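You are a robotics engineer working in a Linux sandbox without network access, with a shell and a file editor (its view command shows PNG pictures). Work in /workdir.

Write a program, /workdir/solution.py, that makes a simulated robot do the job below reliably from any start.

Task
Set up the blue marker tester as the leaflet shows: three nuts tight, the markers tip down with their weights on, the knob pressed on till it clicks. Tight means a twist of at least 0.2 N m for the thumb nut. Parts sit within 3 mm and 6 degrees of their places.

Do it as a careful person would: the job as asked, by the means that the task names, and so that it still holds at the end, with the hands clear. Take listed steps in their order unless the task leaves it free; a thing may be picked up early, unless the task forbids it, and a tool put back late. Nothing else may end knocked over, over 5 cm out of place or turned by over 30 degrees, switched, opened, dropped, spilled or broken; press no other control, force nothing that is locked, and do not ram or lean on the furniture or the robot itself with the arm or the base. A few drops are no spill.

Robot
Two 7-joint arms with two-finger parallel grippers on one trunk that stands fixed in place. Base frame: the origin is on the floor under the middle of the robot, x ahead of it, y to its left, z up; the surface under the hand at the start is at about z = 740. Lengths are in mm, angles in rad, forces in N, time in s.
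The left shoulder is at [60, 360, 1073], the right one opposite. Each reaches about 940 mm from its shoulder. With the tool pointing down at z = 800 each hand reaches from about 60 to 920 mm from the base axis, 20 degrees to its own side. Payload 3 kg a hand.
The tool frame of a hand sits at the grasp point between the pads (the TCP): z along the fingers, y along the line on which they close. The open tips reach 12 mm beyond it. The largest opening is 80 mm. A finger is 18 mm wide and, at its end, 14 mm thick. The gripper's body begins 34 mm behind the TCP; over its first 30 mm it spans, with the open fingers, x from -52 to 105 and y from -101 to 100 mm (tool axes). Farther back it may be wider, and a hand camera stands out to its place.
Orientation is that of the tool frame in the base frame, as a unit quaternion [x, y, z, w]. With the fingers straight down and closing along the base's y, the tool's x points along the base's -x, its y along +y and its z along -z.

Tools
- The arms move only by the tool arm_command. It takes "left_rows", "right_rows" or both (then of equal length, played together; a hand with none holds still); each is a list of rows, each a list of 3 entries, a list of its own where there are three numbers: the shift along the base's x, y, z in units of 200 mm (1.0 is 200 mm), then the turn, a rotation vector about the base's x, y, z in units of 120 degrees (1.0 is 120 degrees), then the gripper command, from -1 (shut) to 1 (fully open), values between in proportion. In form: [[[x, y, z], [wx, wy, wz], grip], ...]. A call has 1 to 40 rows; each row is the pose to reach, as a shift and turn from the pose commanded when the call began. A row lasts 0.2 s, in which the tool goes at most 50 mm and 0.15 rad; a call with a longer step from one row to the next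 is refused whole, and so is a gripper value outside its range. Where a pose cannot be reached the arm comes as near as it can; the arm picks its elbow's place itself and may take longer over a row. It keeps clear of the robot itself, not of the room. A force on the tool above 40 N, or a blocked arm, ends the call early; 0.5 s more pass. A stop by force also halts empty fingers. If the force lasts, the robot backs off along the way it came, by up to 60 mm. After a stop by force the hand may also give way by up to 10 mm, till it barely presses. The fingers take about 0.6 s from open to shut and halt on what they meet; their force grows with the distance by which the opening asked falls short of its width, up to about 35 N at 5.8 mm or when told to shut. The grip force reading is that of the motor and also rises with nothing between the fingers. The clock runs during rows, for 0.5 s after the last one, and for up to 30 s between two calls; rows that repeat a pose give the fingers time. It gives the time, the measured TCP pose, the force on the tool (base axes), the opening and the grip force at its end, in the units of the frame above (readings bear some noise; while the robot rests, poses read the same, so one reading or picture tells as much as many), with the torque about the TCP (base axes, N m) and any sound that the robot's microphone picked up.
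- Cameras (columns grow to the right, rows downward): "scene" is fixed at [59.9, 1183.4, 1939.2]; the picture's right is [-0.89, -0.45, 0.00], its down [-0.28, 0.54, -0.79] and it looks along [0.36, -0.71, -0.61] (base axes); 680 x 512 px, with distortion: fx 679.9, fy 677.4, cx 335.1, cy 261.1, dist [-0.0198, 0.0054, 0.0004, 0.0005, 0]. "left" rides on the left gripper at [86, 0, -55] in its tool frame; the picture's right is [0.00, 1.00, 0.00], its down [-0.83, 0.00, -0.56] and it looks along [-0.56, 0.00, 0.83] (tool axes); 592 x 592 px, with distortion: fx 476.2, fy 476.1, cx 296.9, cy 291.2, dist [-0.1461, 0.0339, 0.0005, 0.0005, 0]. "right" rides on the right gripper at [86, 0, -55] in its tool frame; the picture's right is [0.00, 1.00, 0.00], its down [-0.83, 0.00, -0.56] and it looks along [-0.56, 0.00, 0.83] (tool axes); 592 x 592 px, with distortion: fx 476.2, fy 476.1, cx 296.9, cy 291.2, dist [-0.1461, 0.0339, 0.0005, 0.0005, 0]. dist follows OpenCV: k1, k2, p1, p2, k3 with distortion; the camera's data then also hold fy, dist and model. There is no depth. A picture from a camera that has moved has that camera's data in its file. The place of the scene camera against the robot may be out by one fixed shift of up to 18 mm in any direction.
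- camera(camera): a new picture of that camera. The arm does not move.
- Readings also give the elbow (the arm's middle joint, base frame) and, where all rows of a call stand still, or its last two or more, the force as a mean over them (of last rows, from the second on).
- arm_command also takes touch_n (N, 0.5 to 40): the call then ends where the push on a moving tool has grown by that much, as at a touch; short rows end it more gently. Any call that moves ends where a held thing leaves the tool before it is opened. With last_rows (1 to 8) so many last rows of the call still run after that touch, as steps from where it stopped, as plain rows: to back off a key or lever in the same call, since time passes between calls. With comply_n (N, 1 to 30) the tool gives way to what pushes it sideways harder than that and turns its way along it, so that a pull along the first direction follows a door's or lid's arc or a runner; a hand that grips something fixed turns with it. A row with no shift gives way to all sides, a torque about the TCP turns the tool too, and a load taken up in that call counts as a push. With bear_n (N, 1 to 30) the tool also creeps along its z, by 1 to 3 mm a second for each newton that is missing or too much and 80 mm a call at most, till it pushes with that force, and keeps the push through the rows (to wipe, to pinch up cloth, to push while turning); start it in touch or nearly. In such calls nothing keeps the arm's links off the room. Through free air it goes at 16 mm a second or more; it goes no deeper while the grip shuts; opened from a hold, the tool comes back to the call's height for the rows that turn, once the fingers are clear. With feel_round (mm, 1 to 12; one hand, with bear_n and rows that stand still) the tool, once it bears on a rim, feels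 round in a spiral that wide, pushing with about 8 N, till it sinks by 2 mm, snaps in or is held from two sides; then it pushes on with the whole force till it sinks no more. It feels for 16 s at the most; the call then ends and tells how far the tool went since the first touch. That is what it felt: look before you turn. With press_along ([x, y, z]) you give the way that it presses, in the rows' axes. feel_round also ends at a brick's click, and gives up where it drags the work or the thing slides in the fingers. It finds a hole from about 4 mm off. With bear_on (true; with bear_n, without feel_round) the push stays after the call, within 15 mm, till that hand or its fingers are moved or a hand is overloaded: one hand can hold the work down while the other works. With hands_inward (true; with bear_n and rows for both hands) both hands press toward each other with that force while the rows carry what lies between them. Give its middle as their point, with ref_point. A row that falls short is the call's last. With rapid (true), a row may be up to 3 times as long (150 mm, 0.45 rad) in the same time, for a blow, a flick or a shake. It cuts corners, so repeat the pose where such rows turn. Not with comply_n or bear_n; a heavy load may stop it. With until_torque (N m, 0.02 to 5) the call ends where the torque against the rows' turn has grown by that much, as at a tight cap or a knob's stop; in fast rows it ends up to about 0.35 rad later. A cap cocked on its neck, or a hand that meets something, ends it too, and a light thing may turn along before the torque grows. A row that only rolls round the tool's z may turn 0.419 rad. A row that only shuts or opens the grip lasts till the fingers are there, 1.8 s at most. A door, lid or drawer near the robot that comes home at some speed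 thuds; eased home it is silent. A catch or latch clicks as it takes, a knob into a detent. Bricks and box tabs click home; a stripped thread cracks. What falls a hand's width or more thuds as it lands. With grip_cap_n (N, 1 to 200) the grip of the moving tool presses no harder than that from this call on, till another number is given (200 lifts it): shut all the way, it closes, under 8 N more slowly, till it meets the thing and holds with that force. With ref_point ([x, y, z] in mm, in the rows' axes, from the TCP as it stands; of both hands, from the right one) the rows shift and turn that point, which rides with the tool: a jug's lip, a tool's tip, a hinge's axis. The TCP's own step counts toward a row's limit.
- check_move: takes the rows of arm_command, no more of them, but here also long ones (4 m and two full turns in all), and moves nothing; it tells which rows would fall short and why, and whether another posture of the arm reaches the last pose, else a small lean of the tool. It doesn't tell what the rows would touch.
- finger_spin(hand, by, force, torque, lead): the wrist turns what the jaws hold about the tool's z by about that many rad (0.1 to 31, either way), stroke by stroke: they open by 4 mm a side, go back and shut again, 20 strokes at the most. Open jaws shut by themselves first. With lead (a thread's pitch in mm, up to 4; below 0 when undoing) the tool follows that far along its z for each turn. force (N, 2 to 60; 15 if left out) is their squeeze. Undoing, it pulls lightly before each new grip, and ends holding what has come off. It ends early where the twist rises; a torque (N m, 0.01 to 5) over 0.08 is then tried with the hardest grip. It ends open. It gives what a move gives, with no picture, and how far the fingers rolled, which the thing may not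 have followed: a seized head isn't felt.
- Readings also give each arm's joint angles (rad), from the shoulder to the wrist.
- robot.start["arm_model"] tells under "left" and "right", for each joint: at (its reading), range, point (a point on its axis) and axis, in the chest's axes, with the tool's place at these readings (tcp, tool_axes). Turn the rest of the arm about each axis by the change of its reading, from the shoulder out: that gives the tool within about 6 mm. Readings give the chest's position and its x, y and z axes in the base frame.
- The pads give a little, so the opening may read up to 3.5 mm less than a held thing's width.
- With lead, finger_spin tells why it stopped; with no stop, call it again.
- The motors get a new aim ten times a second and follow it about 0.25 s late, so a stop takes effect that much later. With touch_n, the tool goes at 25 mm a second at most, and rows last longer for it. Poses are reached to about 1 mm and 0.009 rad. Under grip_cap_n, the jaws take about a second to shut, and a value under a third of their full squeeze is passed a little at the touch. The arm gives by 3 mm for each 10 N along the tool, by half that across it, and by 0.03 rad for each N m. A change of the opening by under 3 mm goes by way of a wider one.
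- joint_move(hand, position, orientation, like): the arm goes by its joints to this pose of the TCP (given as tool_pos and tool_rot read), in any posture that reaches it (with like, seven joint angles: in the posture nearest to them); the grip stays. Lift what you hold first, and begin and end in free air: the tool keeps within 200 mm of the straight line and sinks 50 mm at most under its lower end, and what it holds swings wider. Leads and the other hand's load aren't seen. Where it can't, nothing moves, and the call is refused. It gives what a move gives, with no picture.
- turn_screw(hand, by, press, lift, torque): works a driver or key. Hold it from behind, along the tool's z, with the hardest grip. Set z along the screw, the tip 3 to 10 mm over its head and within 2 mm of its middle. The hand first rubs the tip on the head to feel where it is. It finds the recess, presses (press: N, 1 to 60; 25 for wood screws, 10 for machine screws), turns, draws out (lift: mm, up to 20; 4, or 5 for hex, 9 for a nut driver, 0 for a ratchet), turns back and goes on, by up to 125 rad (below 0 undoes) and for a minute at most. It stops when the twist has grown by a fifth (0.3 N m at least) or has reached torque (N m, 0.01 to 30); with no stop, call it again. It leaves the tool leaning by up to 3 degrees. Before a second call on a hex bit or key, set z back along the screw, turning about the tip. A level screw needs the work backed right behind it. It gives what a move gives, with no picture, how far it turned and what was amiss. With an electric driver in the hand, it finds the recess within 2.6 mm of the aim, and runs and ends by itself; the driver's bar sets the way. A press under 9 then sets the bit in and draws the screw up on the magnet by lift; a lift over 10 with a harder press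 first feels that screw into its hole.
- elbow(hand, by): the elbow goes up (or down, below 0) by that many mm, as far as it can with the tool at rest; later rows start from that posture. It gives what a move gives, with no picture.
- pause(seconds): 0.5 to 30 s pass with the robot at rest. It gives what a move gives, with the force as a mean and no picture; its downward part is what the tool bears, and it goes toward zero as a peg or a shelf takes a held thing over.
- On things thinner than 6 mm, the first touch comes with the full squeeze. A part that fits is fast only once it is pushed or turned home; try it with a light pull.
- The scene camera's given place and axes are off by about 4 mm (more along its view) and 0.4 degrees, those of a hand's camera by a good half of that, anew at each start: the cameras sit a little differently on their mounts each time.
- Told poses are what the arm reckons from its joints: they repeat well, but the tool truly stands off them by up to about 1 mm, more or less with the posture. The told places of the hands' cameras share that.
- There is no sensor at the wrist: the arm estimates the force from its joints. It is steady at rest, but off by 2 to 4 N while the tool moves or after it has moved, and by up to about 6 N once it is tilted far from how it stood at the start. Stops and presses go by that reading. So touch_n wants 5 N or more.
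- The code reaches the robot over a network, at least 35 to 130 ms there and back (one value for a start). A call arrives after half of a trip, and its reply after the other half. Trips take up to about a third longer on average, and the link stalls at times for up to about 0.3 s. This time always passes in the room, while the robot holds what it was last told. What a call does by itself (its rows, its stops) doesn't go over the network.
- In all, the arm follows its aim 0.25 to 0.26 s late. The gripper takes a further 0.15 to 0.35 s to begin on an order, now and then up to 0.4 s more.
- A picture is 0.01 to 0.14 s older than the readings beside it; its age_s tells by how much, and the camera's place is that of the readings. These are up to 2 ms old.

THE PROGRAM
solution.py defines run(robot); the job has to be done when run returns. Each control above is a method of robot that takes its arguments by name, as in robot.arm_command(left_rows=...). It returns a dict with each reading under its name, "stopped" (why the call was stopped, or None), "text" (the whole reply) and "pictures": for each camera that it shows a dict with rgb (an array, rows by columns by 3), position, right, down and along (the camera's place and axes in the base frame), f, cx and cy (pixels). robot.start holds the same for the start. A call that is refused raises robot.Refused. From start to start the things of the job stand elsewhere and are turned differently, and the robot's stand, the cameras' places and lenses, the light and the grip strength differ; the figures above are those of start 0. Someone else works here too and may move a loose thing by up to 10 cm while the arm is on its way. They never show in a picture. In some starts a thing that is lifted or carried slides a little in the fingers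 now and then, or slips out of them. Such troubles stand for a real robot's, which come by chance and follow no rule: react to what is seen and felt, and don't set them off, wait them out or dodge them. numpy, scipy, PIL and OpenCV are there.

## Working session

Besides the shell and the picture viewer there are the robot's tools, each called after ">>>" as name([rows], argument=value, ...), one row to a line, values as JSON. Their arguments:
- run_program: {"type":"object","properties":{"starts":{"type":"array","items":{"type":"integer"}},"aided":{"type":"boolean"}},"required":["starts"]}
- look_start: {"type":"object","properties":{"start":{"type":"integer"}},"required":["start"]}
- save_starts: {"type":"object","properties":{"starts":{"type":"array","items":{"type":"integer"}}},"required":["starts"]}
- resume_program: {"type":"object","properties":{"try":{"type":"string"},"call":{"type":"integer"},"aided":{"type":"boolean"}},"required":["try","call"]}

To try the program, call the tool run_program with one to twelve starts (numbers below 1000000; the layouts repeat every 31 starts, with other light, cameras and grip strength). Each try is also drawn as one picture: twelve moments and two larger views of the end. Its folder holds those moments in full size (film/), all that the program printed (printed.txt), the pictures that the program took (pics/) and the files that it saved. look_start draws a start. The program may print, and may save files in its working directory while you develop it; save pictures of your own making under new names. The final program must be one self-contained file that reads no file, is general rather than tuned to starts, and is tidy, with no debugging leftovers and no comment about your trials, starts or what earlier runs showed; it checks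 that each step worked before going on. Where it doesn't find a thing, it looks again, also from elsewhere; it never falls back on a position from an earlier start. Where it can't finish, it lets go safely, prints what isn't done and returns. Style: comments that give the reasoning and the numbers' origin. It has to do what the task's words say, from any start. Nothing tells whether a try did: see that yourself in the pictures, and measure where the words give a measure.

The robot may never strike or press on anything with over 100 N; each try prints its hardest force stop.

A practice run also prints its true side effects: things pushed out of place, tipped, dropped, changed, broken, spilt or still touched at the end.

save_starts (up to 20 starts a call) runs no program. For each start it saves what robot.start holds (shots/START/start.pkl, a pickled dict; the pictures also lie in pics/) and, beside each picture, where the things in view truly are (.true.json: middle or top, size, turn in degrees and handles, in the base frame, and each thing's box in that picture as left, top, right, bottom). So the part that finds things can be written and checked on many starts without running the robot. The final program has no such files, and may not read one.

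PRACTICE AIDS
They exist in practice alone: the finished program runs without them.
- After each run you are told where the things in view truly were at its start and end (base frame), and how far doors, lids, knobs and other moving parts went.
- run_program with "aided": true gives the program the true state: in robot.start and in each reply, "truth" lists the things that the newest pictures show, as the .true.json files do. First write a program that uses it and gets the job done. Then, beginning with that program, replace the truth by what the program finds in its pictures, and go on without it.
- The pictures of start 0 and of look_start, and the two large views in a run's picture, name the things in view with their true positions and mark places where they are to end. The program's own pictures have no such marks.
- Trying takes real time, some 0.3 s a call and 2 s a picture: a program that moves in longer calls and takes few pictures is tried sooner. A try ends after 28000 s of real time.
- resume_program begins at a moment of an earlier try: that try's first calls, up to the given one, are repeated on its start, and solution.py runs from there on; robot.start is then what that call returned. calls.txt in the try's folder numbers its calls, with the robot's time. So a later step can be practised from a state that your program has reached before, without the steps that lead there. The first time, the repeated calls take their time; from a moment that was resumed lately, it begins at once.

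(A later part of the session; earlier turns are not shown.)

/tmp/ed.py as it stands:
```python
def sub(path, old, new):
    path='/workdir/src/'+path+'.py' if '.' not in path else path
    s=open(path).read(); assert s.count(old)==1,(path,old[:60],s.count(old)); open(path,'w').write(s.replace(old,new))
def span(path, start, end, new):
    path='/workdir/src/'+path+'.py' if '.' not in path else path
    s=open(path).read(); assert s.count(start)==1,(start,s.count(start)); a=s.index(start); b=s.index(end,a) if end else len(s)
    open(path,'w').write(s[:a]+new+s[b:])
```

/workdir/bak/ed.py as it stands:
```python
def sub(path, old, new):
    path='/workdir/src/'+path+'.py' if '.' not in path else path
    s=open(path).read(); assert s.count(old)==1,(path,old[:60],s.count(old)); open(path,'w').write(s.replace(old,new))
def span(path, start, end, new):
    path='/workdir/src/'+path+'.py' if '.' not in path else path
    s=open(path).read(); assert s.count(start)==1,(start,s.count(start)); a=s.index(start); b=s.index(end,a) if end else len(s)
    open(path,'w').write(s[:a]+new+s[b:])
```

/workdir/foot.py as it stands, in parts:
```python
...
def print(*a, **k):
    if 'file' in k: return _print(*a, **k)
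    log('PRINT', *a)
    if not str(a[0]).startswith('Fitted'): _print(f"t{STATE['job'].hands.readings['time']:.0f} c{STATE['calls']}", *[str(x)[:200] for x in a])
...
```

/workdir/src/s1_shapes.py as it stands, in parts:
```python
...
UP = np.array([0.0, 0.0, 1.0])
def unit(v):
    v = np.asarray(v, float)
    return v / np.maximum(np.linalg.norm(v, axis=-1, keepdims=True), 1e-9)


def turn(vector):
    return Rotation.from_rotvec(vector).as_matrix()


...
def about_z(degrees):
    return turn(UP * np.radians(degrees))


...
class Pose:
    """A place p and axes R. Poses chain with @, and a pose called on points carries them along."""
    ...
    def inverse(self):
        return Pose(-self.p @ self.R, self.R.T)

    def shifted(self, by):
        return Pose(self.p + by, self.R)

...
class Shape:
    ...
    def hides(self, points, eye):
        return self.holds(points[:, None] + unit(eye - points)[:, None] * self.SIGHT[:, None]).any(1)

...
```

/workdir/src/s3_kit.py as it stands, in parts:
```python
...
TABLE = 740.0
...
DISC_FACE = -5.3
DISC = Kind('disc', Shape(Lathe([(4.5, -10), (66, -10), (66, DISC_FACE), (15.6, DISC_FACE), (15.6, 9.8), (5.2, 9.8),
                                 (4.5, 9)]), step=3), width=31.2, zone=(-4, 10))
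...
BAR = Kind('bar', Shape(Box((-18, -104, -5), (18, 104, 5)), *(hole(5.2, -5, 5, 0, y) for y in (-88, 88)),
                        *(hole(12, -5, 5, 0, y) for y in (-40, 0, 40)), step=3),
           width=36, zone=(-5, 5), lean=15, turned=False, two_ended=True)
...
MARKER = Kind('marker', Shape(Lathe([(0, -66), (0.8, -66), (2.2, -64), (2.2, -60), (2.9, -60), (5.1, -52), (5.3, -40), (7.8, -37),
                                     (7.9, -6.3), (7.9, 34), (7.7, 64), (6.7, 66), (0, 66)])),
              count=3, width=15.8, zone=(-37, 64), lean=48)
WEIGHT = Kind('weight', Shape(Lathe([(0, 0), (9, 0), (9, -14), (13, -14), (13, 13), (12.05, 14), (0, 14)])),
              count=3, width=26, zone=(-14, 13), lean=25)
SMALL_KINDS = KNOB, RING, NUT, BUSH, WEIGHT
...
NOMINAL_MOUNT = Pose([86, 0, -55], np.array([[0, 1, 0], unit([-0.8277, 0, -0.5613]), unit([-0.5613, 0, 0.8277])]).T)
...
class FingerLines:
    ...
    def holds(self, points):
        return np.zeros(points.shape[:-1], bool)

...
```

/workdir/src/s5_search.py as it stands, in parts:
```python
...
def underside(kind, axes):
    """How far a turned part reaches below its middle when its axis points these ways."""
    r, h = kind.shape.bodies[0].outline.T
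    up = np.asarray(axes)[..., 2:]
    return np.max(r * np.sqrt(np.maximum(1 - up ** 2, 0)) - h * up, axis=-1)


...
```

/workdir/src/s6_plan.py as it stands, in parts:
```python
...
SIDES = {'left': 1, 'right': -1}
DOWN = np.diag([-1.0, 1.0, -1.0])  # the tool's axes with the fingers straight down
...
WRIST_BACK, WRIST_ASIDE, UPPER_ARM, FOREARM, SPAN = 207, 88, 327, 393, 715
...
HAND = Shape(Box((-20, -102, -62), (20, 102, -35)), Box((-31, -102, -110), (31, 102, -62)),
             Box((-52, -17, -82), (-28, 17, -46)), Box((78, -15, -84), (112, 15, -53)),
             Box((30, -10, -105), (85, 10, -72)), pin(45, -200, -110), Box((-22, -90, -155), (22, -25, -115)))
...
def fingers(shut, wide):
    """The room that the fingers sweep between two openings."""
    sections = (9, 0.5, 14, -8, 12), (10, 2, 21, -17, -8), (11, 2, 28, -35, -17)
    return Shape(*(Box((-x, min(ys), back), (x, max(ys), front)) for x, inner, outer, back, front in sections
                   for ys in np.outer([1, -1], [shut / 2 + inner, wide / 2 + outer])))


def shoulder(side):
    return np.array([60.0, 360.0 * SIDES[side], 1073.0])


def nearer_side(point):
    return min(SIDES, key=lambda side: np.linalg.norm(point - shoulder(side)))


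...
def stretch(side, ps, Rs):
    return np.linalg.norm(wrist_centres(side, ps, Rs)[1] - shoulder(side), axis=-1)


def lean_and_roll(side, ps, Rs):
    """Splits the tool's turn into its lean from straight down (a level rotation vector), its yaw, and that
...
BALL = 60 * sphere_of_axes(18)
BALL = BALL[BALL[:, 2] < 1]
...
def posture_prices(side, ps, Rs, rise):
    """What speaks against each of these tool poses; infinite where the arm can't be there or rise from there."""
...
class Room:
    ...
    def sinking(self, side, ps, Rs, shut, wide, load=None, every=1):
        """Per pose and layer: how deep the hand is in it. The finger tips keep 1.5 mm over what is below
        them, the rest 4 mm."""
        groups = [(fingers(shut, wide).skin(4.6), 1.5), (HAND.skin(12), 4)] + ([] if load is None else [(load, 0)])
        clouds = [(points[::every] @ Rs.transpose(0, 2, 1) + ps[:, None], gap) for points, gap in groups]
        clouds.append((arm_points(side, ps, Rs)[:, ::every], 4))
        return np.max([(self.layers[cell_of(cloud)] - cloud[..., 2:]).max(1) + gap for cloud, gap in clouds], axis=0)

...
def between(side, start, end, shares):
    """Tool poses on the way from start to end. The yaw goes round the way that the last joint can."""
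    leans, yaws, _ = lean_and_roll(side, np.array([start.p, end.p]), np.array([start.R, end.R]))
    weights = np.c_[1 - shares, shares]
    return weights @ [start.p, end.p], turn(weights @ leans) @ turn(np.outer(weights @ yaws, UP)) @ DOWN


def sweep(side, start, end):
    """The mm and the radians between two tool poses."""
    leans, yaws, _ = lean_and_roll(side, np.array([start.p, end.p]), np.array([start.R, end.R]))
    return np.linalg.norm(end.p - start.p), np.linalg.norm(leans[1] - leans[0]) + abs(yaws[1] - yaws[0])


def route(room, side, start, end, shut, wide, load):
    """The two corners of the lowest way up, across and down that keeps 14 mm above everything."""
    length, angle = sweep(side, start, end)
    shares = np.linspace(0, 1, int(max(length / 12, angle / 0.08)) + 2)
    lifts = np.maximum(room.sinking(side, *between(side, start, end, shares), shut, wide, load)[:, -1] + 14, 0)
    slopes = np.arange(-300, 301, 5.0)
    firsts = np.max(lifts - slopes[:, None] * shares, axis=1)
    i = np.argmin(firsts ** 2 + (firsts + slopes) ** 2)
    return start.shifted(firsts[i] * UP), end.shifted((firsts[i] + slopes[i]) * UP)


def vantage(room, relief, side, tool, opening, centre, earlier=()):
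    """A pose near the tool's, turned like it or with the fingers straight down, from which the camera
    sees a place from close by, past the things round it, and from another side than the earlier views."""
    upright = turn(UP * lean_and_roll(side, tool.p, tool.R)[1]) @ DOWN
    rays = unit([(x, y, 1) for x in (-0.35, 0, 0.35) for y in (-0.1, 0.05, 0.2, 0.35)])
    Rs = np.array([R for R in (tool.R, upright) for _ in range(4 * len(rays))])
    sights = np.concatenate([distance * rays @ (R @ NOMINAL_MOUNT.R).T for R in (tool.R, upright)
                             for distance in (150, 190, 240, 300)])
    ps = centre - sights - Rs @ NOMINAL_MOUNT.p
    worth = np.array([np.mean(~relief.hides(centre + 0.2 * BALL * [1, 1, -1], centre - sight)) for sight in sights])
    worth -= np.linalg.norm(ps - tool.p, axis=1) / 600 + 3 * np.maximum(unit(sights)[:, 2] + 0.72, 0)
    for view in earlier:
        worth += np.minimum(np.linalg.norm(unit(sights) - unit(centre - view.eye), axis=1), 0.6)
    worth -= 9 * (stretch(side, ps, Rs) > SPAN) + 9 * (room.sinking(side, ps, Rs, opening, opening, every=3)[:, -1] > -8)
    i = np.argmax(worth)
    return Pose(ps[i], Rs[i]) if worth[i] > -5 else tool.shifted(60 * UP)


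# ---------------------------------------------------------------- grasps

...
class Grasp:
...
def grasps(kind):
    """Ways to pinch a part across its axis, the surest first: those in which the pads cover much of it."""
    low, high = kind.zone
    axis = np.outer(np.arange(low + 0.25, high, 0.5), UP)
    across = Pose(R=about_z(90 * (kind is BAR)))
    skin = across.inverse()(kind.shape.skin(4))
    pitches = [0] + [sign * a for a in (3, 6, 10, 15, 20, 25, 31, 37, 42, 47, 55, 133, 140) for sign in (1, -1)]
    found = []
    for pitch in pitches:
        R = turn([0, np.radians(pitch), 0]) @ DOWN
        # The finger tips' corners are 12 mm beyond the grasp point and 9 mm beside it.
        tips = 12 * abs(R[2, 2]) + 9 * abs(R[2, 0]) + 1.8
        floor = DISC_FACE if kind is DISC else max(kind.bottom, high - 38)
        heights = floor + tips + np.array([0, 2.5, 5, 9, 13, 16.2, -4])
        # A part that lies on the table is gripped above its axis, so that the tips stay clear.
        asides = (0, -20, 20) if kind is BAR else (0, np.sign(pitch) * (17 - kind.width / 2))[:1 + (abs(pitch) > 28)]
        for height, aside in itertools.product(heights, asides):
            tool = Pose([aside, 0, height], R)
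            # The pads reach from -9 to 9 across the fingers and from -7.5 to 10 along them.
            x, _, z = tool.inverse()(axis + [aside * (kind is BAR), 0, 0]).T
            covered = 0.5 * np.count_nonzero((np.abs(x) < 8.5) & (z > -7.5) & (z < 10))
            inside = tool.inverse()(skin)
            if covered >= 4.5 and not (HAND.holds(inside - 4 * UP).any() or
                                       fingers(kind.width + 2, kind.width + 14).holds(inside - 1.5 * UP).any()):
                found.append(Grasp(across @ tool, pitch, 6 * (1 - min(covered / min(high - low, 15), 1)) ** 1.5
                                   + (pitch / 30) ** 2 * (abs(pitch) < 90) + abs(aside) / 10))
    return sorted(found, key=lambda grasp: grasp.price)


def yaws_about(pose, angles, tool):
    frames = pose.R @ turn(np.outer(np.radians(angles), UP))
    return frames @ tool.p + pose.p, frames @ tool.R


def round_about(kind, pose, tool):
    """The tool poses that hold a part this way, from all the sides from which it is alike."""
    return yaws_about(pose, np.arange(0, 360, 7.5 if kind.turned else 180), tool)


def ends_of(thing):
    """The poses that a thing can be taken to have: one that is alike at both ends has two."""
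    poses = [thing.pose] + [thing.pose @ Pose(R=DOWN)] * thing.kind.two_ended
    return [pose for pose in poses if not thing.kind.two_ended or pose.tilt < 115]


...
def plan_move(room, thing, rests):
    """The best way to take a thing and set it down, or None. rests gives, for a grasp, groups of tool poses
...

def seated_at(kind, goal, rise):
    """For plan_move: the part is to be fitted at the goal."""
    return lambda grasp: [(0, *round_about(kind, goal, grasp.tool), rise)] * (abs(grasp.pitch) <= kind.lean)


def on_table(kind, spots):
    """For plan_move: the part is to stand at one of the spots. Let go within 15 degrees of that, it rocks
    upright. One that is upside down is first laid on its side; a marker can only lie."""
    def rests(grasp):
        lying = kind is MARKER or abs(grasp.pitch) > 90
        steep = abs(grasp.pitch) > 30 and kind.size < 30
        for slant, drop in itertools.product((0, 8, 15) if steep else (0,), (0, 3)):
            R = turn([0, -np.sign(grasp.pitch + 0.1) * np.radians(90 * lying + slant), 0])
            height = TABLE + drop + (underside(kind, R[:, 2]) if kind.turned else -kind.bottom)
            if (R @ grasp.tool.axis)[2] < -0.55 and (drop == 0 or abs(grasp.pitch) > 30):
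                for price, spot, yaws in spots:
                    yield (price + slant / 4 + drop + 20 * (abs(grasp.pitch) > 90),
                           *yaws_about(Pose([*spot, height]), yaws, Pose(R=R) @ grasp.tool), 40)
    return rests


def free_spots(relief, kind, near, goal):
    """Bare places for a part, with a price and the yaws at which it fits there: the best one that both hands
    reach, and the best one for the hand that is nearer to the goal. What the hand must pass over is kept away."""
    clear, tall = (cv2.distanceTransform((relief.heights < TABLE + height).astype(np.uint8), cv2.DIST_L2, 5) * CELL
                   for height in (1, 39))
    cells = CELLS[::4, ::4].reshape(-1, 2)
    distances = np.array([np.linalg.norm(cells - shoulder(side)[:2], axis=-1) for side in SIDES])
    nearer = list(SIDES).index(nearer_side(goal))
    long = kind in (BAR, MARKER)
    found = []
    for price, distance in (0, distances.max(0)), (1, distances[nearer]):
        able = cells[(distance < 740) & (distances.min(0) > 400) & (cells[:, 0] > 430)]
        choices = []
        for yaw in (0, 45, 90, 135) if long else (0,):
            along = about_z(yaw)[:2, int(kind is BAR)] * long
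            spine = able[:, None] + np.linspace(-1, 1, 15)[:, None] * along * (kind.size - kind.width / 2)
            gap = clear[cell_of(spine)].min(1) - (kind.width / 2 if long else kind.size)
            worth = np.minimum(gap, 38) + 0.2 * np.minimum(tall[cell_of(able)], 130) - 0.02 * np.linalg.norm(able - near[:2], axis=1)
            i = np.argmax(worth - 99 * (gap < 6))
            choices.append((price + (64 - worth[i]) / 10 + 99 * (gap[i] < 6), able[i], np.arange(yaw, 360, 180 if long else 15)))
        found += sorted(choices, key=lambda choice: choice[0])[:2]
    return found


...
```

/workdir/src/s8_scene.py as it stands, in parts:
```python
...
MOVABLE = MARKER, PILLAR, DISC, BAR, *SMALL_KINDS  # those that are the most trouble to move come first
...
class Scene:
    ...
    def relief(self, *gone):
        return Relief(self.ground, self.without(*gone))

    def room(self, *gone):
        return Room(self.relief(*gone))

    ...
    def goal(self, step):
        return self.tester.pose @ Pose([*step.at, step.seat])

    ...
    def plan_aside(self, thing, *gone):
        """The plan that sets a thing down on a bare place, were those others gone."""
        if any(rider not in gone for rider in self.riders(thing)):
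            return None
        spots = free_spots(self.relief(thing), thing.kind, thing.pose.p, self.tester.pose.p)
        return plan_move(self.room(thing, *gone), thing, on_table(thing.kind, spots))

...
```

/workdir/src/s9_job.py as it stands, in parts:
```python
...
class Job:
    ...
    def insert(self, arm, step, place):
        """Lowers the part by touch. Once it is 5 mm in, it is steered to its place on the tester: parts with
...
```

View /workdir/v/a.png

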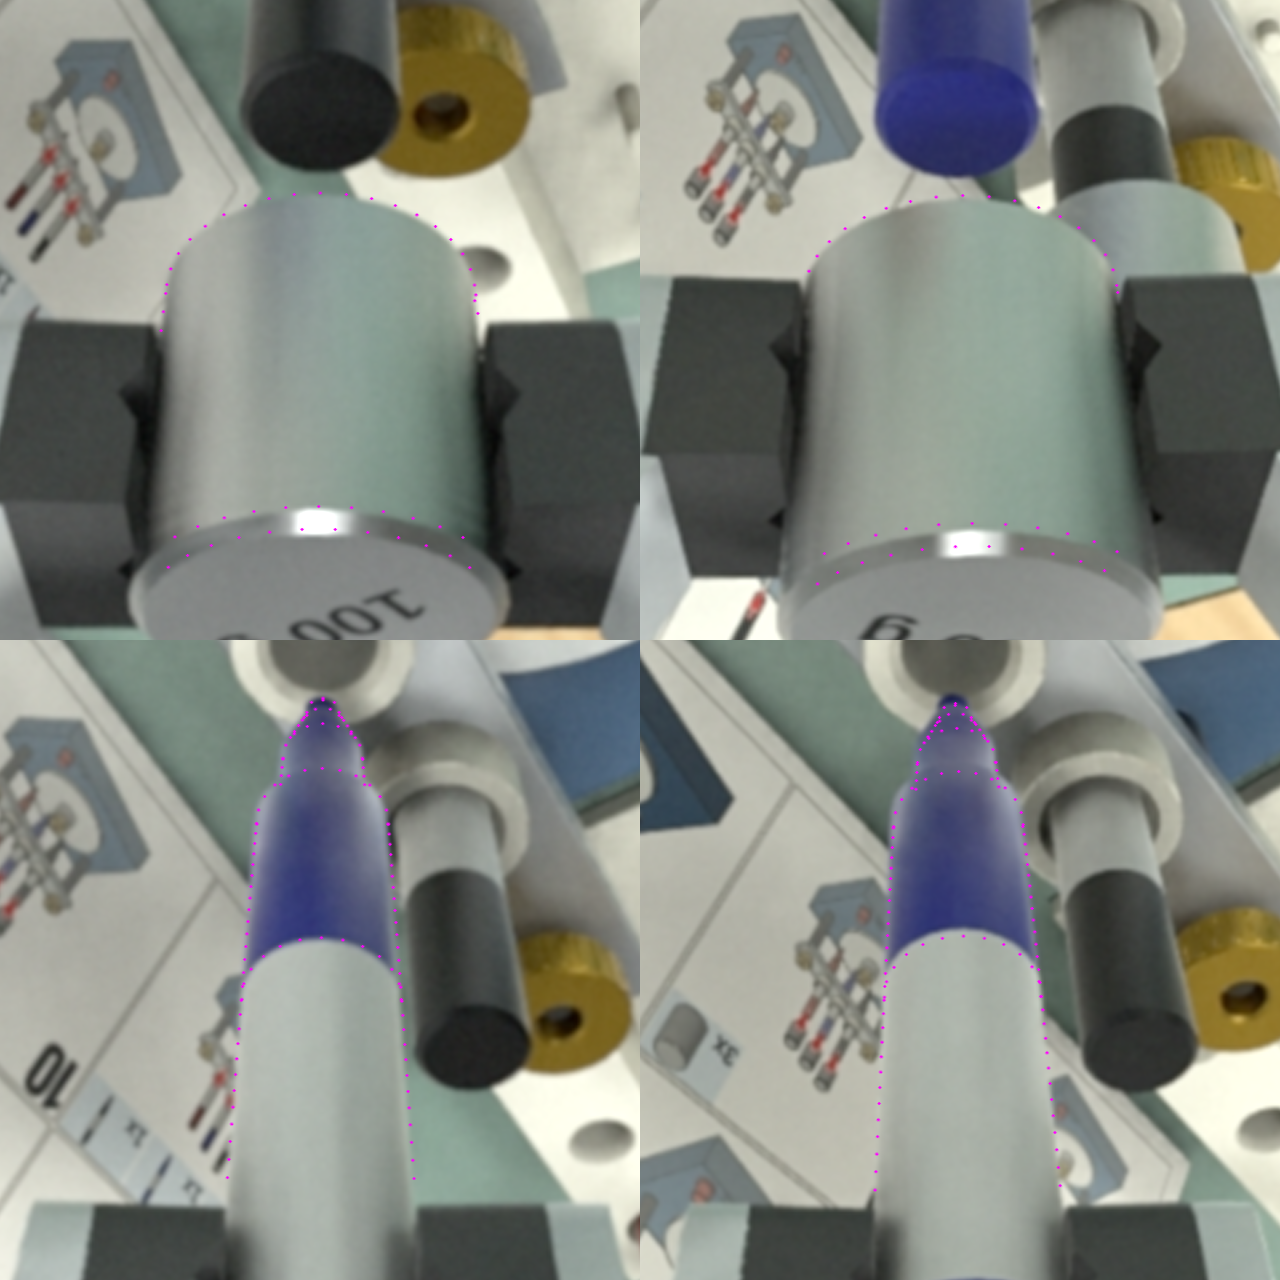

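```bash
cd /workdir
python - <<'E'
import sys; sys.path.insert(0,'/tmp')
from ed import *
# ---- route
span('s6_plan','def route(room','def vantage(','''def hop(room, side, start, end, shut, wide, load):
    """The lowest way up, across and down that keeps 14 mm above everything: the mm by which it is out
    of reach, and its two corners."""
    length, angle = sweep(side, start, end)
    shares = np.linspace(0, 1, int(max(length / 12, angle / 0.08)) + 2)
    lifts = np.maximum(room.sinking(side, *between(side, start, end, shares), shut, wide, load)[:, -1] + 14, 0)
    slopes = np.arange(-300, 301, 5.0)
    firsts = np.max(lifts - slopes[:, None] * shares, axis=1)
    seconds = firsts + slopes
    beyond = sum(np.maximum(stretch(side, pose.p + np.outer(rises, UP), pose.R) - max(SPAN, stretch(side, pose.p, pose.R)), 0)
                 for pose, rises in ((start, firsts), (end, seconds)))
    i = np.argmin(firsts ** 2 + seconds ** 2 + 1e5 * beyond)
    return beyond[i], [start.shifted(firsts[i] * UP), end.shifted(seconds[i] * UP)]


def within_reach(side, pose, span):
    """The pose, drawn toward the shoulder as far as need be."""
    while stretch(side, pose.p, pose.R) > span:
        pose = pose.shifted(2 * unit((shoulder(side) - pose.p) * [1, 1, 0]))
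    return pose


def route(room, side, start, end, *bulk):
    """The corners of a free way. Where the arm can't rise high enough for the straight one, it goes round
    by a point nearer to its shoulder."""
    beyond, corners = hop(room, side, start, end, *bulk)
    for distance, angle, anchor in itertools.product((60, 130), (0, 45, -45, 90, -90), (end, start)):
        if beyond < 1:
            break
        via = anchor.shifted(about_z(angle) @ unit((shoulder(side) - anchor.p) * [1, 1, 0]) * distance)
        (one, there), (other, on) = hop(room, side, start, via, *bulk), hop(room, side, via, end, *bulk)
        if one + other < beyond and stretch(side, via.p, via.R) < SPAN:
            beyond, corners = one + other, there + on
    return [within_reach(side, corner, SPAN + 2) for corner in corners]


''')
span('s6_plan','def vantage(','# ---------------------------------------------------------------- grasps','''def vantage(room, relief, side, tool, opening, centre, earlier=(), load=None):
    """A pose near the tool's, turned like it or with the fingers straight down, from which the camera
    sees a place from close by, past the things round it, and from another side than the earlier views.
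    A hand with a load stays turned as it is, and has only the upper part of its picture free."""
    upright = turn(UP * lean_and_roll(side, tool.p, tool.R)[1]) @ DOWN
    turns, rows = ((tool.R, upright), (-0.1, 0.05, 0.2, 0.35)) if load is None else ((tool.R,), (-0.4, -0.25, -0.1, 0.05))
    rays = unit([(x, y, 1) for x in (-0.35, 0, 0.35) for y in rows])
    Rs = np.array([R for R in turns for _ in range(4 * len(rays))])
    sights = np.concatenate([distance * rays @ (R @ NOMINAL_MOUNT.R).T for R in turns for distance in (150, 190, 240, 300)])
    ps = centre - sights - Rs @ NOMINAL_MOUNT.p
    worth = np.array([np.mean(~relief.hides(centre + 0.2 * BALL * [1, 1, -1], centre - sight)) for sight in sights])
    worth -= np.linalg.norm(ps - tool.p, axis=1) / 600 + 3 * np.maximum(unit(sights)[:, 2] + 0.72, 0)
    for view in earlier:
        worth += np.minimum(np.linalg.norm(unit(sights) - unit(centre - view.eye), axis=1), 0.6)
    worth -= 9 * (stretch(side, ps, Rs) > SPAN) + 9 * (room.sinking(side, ps, Rs, opening, opening, load, every=3)[:, -1] > -8)
    i = np.argmax(worth)
    return Pose(ps[i], Rs[i]) if worth[i] > -5 else within_reach(side, tool.shifted(60 * UP), SPAN)


''')
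# ---- grasps
span('s6_plan','''    pitches = [0] + [sign * a''','def yaws_about(','''    pitches = [3, 6, 10, 15, 20, 25, 31, 37, 42, 47, 55]
    pitches += [72, 90, 108] * (kind not in (DISC, BAR)) + [125, 133, 140, 160, 175] * (kind in SMALL_KINDS)
    found = []
    for pitch in [0, *pitches, *np.negative(pitches).tolist()]:
        R = turn([0, np.radians(pitch), 0]) @ DOWN
        # The finger tips' corners are 12 mm beyond the grasp point and 9 mm beside it. They must clear
        # the table, whether the part stands on it, lies on it or is upside down.
        along, aside = np.abs(R[[2, 0]]) @ [9, 0, 12] + 1.8
        spread = np.array([0, 2.5, 5, 9, 13, 16.2, -4])
        if abs(pitch) < 60:
            heights = (DISC_FACE if kind is DISC else max(kind.bottom, high - 38)) + along + spread
        else:
            heights = kind.top - along - spread if abs(pitch) > 120 else (low + high) / 2 + np.array([0, -4, 4])
        asides = (0, -20, 20) if kind is BAR else (0, np.sign(pitch) * (aside + 0.2 - kind.width / 2))[:1 + (28 < abs(pitch) < 150)]
        for height, aside in itertools.product(heights, asides):
            tool = Pose([aside, 0, height], R)
            # The pads reach from -9 to 9 across the fingers and from -7.5 to 10 along them.
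            x, _, z = tool.inverse()(axis + [aside * (kind is BAR), 0, 0]).T
            covered = 0.5 * np.count_nonzero((np.abs(x) < 8.5) & (z > -7.5) & (z < 10))
            inside = tool.inverse()(skin)
            if covered >= 4.5 and not (HAND.holds(inside - 4 * UP).any() or
                                       fingers(kind.width + 2, kind.width + 14).holds(inside - 1.5 * UP).any()):
                found.append(Grasp(across @ tool, pitch, 6 * (1 - min(covered / min(high - low, 15), 1)) ** 1.5 + abs(aside) / 10))
    return sorted(found, key=lambda grasp: grasp.price)


''')
span('s6_plan','def seated_at(','def free_spots(','''def seated_at(kind, goal, rise):
    """For plan_move: the part is to be fitted at the goal."""
    return lambda grasp: [((grasp.pitch / 30) ** 2, *round_about(kind, goal, grasp.tool), rise)] * (abs(grasp.pitch) <= kind.lean)


def can_be_raised(room, kind, spot, headings, sides):
    """Whether a part that lies at the spot with these headings can be taken to stand it up. For that the
    hand leans halfway toward the part's top, with the camera on its upper side."""
    grasp = next(grasp for grasp in grasps(kind) if grasp.pitch == -47 and grasp.tool.p[0])
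    ps, Rs = yaws_about(Pose([*spot, TABLE + kind.width / 2]), headings, Pose(R=turn([0, np.pi / 2, 0])) @ grasp.tool)
    return np.any([(posture_prices(side, ps, Rs, 60) < 6) & (room.sinking(
        side, ps, Rs, kind.width, kind.width + 14, every=3)[:, 2] <= 0) for side in sides], axis=0)


def on_table(room, thing, spots, goal):
    """For plan_move: the part is to stand at one of the spots. One that lies or is upside down may need
    stages for that, and a marker can only lie. Let go within 15 degrees of a rest, a short part rocks into it."""
    kind = thing.kind
    now = min(pose.tilt for pose in ends_of(thing))
    stages = [(90, 0)] if kind is MARKER else [(0, 0), (90, 20), (180, 40)][:1 + (now > 45) + (now > 135)]
    places = []
    for (attitude, extra), (price, spot, yaws) in itertools.product(stages, spots):
        stays = attitude > 0 and abs(attitude - now) < 45
        price += extra + 10 * thing.moves * stays
        if attitude == 90:
            ready = can_be_raised(room, kind, spot, yaws, SIDES if kind in SMALL_KINDS else [nearer_side(goal)])
            places += [(90, price, spot, yaws[ready]), (90, price + 12 + 12 * stays, spot, yaws[~ready])]
        else:
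            places.append((attitude, price, spot, yaws))

    def rests(grasp):
        sign = 1 if grasp.pitch > 0 else -1
        for attitude, price, spot, yaws in places:
            off = abs(grasp.pitch) - attitude
            for slant, drop in itertools.product((0, 8, 15)[:3 if abs(off) > 30 and kind in SMALL_KINDS else 1], (0, 3)):
                if len(yaws) and abs(off) - slant < 56 and (drop == 0 or abs(grasp.pitch) > 30):
                    R = turn([0, -sign * np.radians(attitude + np.sign(off) * slant), 0])
                    height = TABLE + drop + (underside(kind, R[:, 2]) if kind.turned else -kind.bottom)
                    yield (price + (off / 30) ** 2 + slant / 4 + drop,
                           *yaws_about(Pose([*spot, height]), yaws + 180 * (sign > 0), Pose(R=R) @ grasp.tool), 40)
    return rests


''')
sub('s8_scene','''        spots = free_spots(self.relief(thing), thing.kind, thing.pose.p, self.tester.pose.p)
        return plan_move(self.room(thing, *gone), thing, on_table(thing.kind, spots))''','''        room, goal = self.room(thing, *gone), self.tester.pose.p
        return plan_move(room, thing, on_table(room, thing, free_spots(self.relief(thing), thing.kind, thing.pose.p, goal), goal))''')
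sub('s3_kit',"count=3, width=26, zone=(-14, 13), lean=25)","count=3, width=26, zone=(-4, 13), lean=25)")
E
cat > /tmp/g.py <<'E'
import sys; sys.path.insert(0,'/workdir')
from dev import *
import collections
for k in MOVABLE:
    t=time.time(); g=grasps(k); c=collections.Counter(x.pitch for x in g); print(k.name,len(g),f'{time.time()-t:.1f}s',{p:c[p] for p in sorted(c) if abs(p)>40},[ (x.tool.p.round(1).tolist(),round(x.price,1)) for x in g if x.pitch==-47 and x.tool.p[0]][:1])
E
export OMP_NUM_THREADS=1; python /tmp/g.py
```

```text
marker 267 0.1s {-108: 6, -90: 6, -72: 6, -55: 14, -47: 14, -42: 14, 42: 14, 47: 14, 55: 14, 72: 6, 90: 6, 108: 6} [([-9.0, 0.0, 42.6], np.float64(2.6))]
pillar 267 0.1s {-108: 6, -90: 6, -72: 6, -55: 14, -47: 14, -42: 14, 42: 14, 47: 14, 55: 14, 72: 6, 90: 6, 108: 6} [([-8.0, 0.0, 29.8], np.float64(1.8))]
disc 97 0.1s {-55: 6, -47: 6, -42: 6, 42: 6, 47: 6, 55: 4} [([-1.3, 0.0, 11.3], np.float64(0.6))]
bar 107 0.1s {-55: 2, -47: 2, -42: 2, 42: 6} [([-0.0, -20.0, 7.6], np.float64(2.2))]
knob 208 0.0s {-175: 4, -160: 3, -140: 6, -133: 5, -125: 6, -108: 6, -90: 6, -72: 6, -55: 8, -47: 7, -42: 7, 42: 7, 47: 7, 55: 8, 72: 6, 90: 6, 108: 6, 125: 6, 133: 5, 140: 6, 160: 3, 175: 4} [([-5.9, 0.0, 3.6], np.float64(0.6))]
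ring 126 0.0s {-175: 2, -160: 2, -140: 3, -133: 4, -125: 4, -108: 6, -90: 6, -72: 6, -55: 4, -47: 4, -42: 3, 42: 3, 47: 4, 55: 4, 72: 6, 90: 6, 108: 6, 125: 4, 133: 4, 140: 3, 160: 2, 175: 2} [([-3.2, 0.0, 7.6], np.float64(0.7))]
nut 196 0.0s {-175: 2, -160: 2, -140: 5, -133: 4, -125: 5, -108: 6, -90: 6, -72: 6, -55: 8, -47: 7, -42: 7, 42: 7, 47: 7, 55: 8, 72: 6, 90: 6, 108: 6, 125: 5, 133: 4, 140: 5, 160: 2, 175: 2} [([-3.7, 0.0, 5.1], np.float64(0.4))]
bush 310 0.1s {-175: 4, -160: 3, -140: 7, -133: 6, -125: 7, -108: 6, -90: 6, -72: 6, -55: 14, -47: 14, -42: 14, 42: 14, 47: 14, 55: 14, 72: 6, 90: 6, 108: 6, 125: 7, 133: 6, 140: 7, 160: 3, 175: 4} [([-3.0, 0.0, 6.6], np.float64(0.3))]
weight 331 0.1s {-175: 5, -160: 4, -140: 9, -133: 8, -125: 9, -108: 6, -90: 6, -72: 6, -55: 14, -47: 14, -42: 13, 42: 13, 47: 14, 55: 14, 72: 6, 90: 6, 108: 6, 125: 9, 133: 8, 140: 9, 160: 4, 175: 5} [([-3.9, 0.0, 5.1], np.float64(0.4))]
```

```bash
cd /workdir && ls -la . src runs | head -100 && wc -l src/*
```

```text
.:
total 97236
drwxr-xr-x 10 agent agent     4096 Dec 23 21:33 .
drwxr-xr-x 22 root  root      4096 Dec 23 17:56 ..
drwx------  3 agent agent     4096 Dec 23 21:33 .config
drwxr-xr-x  4 agent agent     4096 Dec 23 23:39 bak
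-rw-r--r--  1 agent agent 49649830 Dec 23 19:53 big.pkl
-rwxr-xr-x  1 agent agent      257 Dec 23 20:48 build.sh
-rw-r--r--  1 agent agent     3862 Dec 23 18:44 collect.py
-rw-r--r--  1 agent agent     2467 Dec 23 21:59 dev.py
-rw-r--r--  1 agent agent     3081 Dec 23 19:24 dv.py
-rw-r--r--  1 agent agent     5564 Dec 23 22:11 foot.py
-rw-r--r--  1 agent agent     2144 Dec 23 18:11 lib0.py
-rw-r--r--  1 agent agent     2877 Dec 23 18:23 lib1.py
-rw-r--r--  1 agent agent    10425 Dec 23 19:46 mounts0.pkl
drwxr-xr-x  2 agent agent     4096 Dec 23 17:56 pics
drwxr-xr-x 67 agent agent     4096 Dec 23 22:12 runs
drwxr-xr-x 33 agent agent     4096 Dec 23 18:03 shots
-rw-r--r--  1 agent agent   104863 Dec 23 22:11 solution.py
drwxr-xr-x  2 agent agent     4096 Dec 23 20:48 src
drwxr-xr-x  3 agent agent     4096 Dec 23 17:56 start0
-rw-r--r--  1 agent agent      751 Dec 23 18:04 tab.py
drwxr-xr-x  2 agent agent     4096 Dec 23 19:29 v
-rw-r--r--  1 agent agent 49712647 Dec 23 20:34 worlds.pkl

runs:
total 268
drwxr-xr-x 67 agent agent 4096 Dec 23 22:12 .
drwxr-xr-x 10 agent agent 4096 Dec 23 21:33 ..
drwxr-xr-x  4 agent agent 4096 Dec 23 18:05 003_start0
drwxr-xr-x  4 agent agent 4096 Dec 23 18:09 004_start0
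drwxr-xr-x  4 agent agent 4096 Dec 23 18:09 004_start13
drwxr-xr-x  4 agent agent 4096 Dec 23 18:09 004_start25
drwxr-xr-x  4 agent agent 4096 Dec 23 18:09 004_start4
drwxr-xr-x  4 agent agent 4096 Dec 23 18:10 005_start0
drwxr-xr-x  4 agent agent 4096 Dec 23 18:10 005_start13
drwxr-xr-x  4 agent agent 4096 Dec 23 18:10 005_start25
drwxr-xr-x  4 agent agent 4096 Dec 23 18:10 005_start4
drwxr-xr-x  4 agent agent 4096 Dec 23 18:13 006_start0
drwxr-xr-x  4 agent agent 4096 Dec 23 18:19 007_start14
drwxr-xr-x  4 agent agent 4096 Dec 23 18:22 008_start14
drwxr-xr-x  4 agent agent 4096 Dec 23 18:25 009_start14
drwxr-xr-x  4 agent agent 4096 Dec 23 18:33 010_start14
drwxr-xr-x  4 agent agent 4096 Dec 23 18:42 011_start14
drwxr-xr-x  4 agent agent 4096 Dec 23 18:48 012_start0
drwxr-xr-x  4 agent agent 4096 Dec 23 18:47 012_start1
drwxr-xr-x  4 agent agent 4096 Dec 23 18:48 012_start2
drwxr-xr-x  4 agent agent 4096 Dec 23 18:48 012_start3
drwxr-xr-x  4 agent agent 4096 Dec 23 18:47 012_start4
drwxr-xr-x  4 agent agent 4096 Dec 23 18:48 012_start5
drwxr-xr-x  4 agent agent 4096 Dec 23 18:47 012_start6
drwxr-xr-x  4 agent agent 4096 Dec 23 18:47 012_start7
drwxr-xr-x  4 agent agent 4096 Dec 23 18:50 013_start10
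drwxr-xr-x  4 agent agent 4096 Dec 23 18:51 013_start11
drwxr-xr-x  4 agent agent 4096 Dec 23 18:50 013_start12
drwxr-xr-x  4 agent agent 4096 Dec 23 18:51 013_start13
drwxr-xr-x  4 agent agent 4096 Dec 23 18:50 013_start14
drwxr-xr-x  4 agent agent 4096 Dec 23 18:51 013_start15
drwxr-xr-x  4 agent agent 4096 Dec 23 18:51 013_start16
drwxr-xr-x  4 agent agent 4096 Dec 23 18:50 013_start17
drwxr-xr-x  4 agent agent 4096 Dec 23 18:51 013_start18
drwxr-xr-x  4 agent agent 4096 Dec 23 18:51 013_start19
drwxr-xr-x  4 agent agent 4096 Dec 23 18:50 013_start8
drwxr-xr-x  4 agent agent 4096 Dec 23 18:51 013_start9
drwxr-xr-x  4 agent agent 4096 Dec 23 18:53 014_start20
drwxr-xr-x  4 agent agent 4096 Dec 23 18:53 014_start21
drwxr-xr-x  4 agent agent 4096 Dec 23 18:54 014_start22
drwxr-xr-x  4 agent agent 4096 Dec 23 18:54 014_start23
drwxr-xr-x  4 agent agent 4096 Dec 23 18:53 014_start24
drwxr-xr-x  4 agent agent 4096 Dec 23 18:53 014_start25
drwxr-xr-x  4 agent agent 4096 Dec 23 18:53 014_start26
drwxr-xr-x  4 agent agent 4096 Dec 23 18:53 014_start27
drwxr-xr-x  4 agent agent 4096 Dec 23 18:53 014_start28
drwxr-xr-x  4 agent agent 4096 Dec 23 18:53 014_start29
drwxr-xr-x  4 agent agent 4096 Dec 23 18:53 014_start30
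drwxr-xr-x  4 agent agent 4096 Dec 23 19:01 015_start14
drwxr-xr-x  4 agent agent 4096 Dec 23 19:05 016_start14
drwxr-xr-x  4 agent agent 4096 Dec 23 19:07 017_start14
drwxr-xr-x  4 agent agent 4096 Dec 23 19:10 018_start14
drwxr-xr-x  4 agent agent 4096 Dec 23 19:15 019_start14
drwxr-xr-x  4 agent agent 4096 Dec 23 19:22 020_start14
drwxr-xr-x  4 agent agent 4096 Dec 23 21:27 021_start2
drwxr-xr-x  4 agent agent 4096 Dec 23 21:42 022_start2
drwxr-xr-x  4 agent agent 4096 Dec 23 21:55 023_start2
drwxr-xr-x  4 agent agent 4096 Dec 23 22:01 024_start105
drwxr-xr-x  4 agent agent 4096 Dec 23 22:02 024_start2
drwxr-xr-x  4 agent agent 4096 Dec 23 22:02 024_start33
drwxr-xr-x  4 agent agent 4096 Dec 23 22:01 024_start40
drwxr-xr-x  4 agent agent 4096 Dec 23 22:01 024_start64
drwxr-xr-x  4 agent agent 4096 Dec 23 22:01 024_start77
drwxr-xr-x  4 agent agent 4096 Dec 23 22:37 025_start0
drwxr-xr-x  4 agent agent 4096 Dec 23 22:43 025_start11
drwxr-xr-x  4 agent agent 4096 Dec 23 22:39 025_start8
drwxr-xr-x  4 agent agent 4096 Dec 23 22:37 025_start9

src:
total 116
drwxr-xr-x  2 agent agent  4096 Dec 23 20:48 .
drwxr-xr-x 10 agent agent  4096 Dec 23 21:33 ..
   191 src/s1_shapes.py
   190 src/s2_vision.py
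   165 src/s3_kit.py
   139 src/s4_world.py
   221 src/s5_search.py
   381 src/s6_plan.py
   207 src/s7_arm.py
   227 src/s8_scene.py
   331 src/s9_job.py
  2052 total
```

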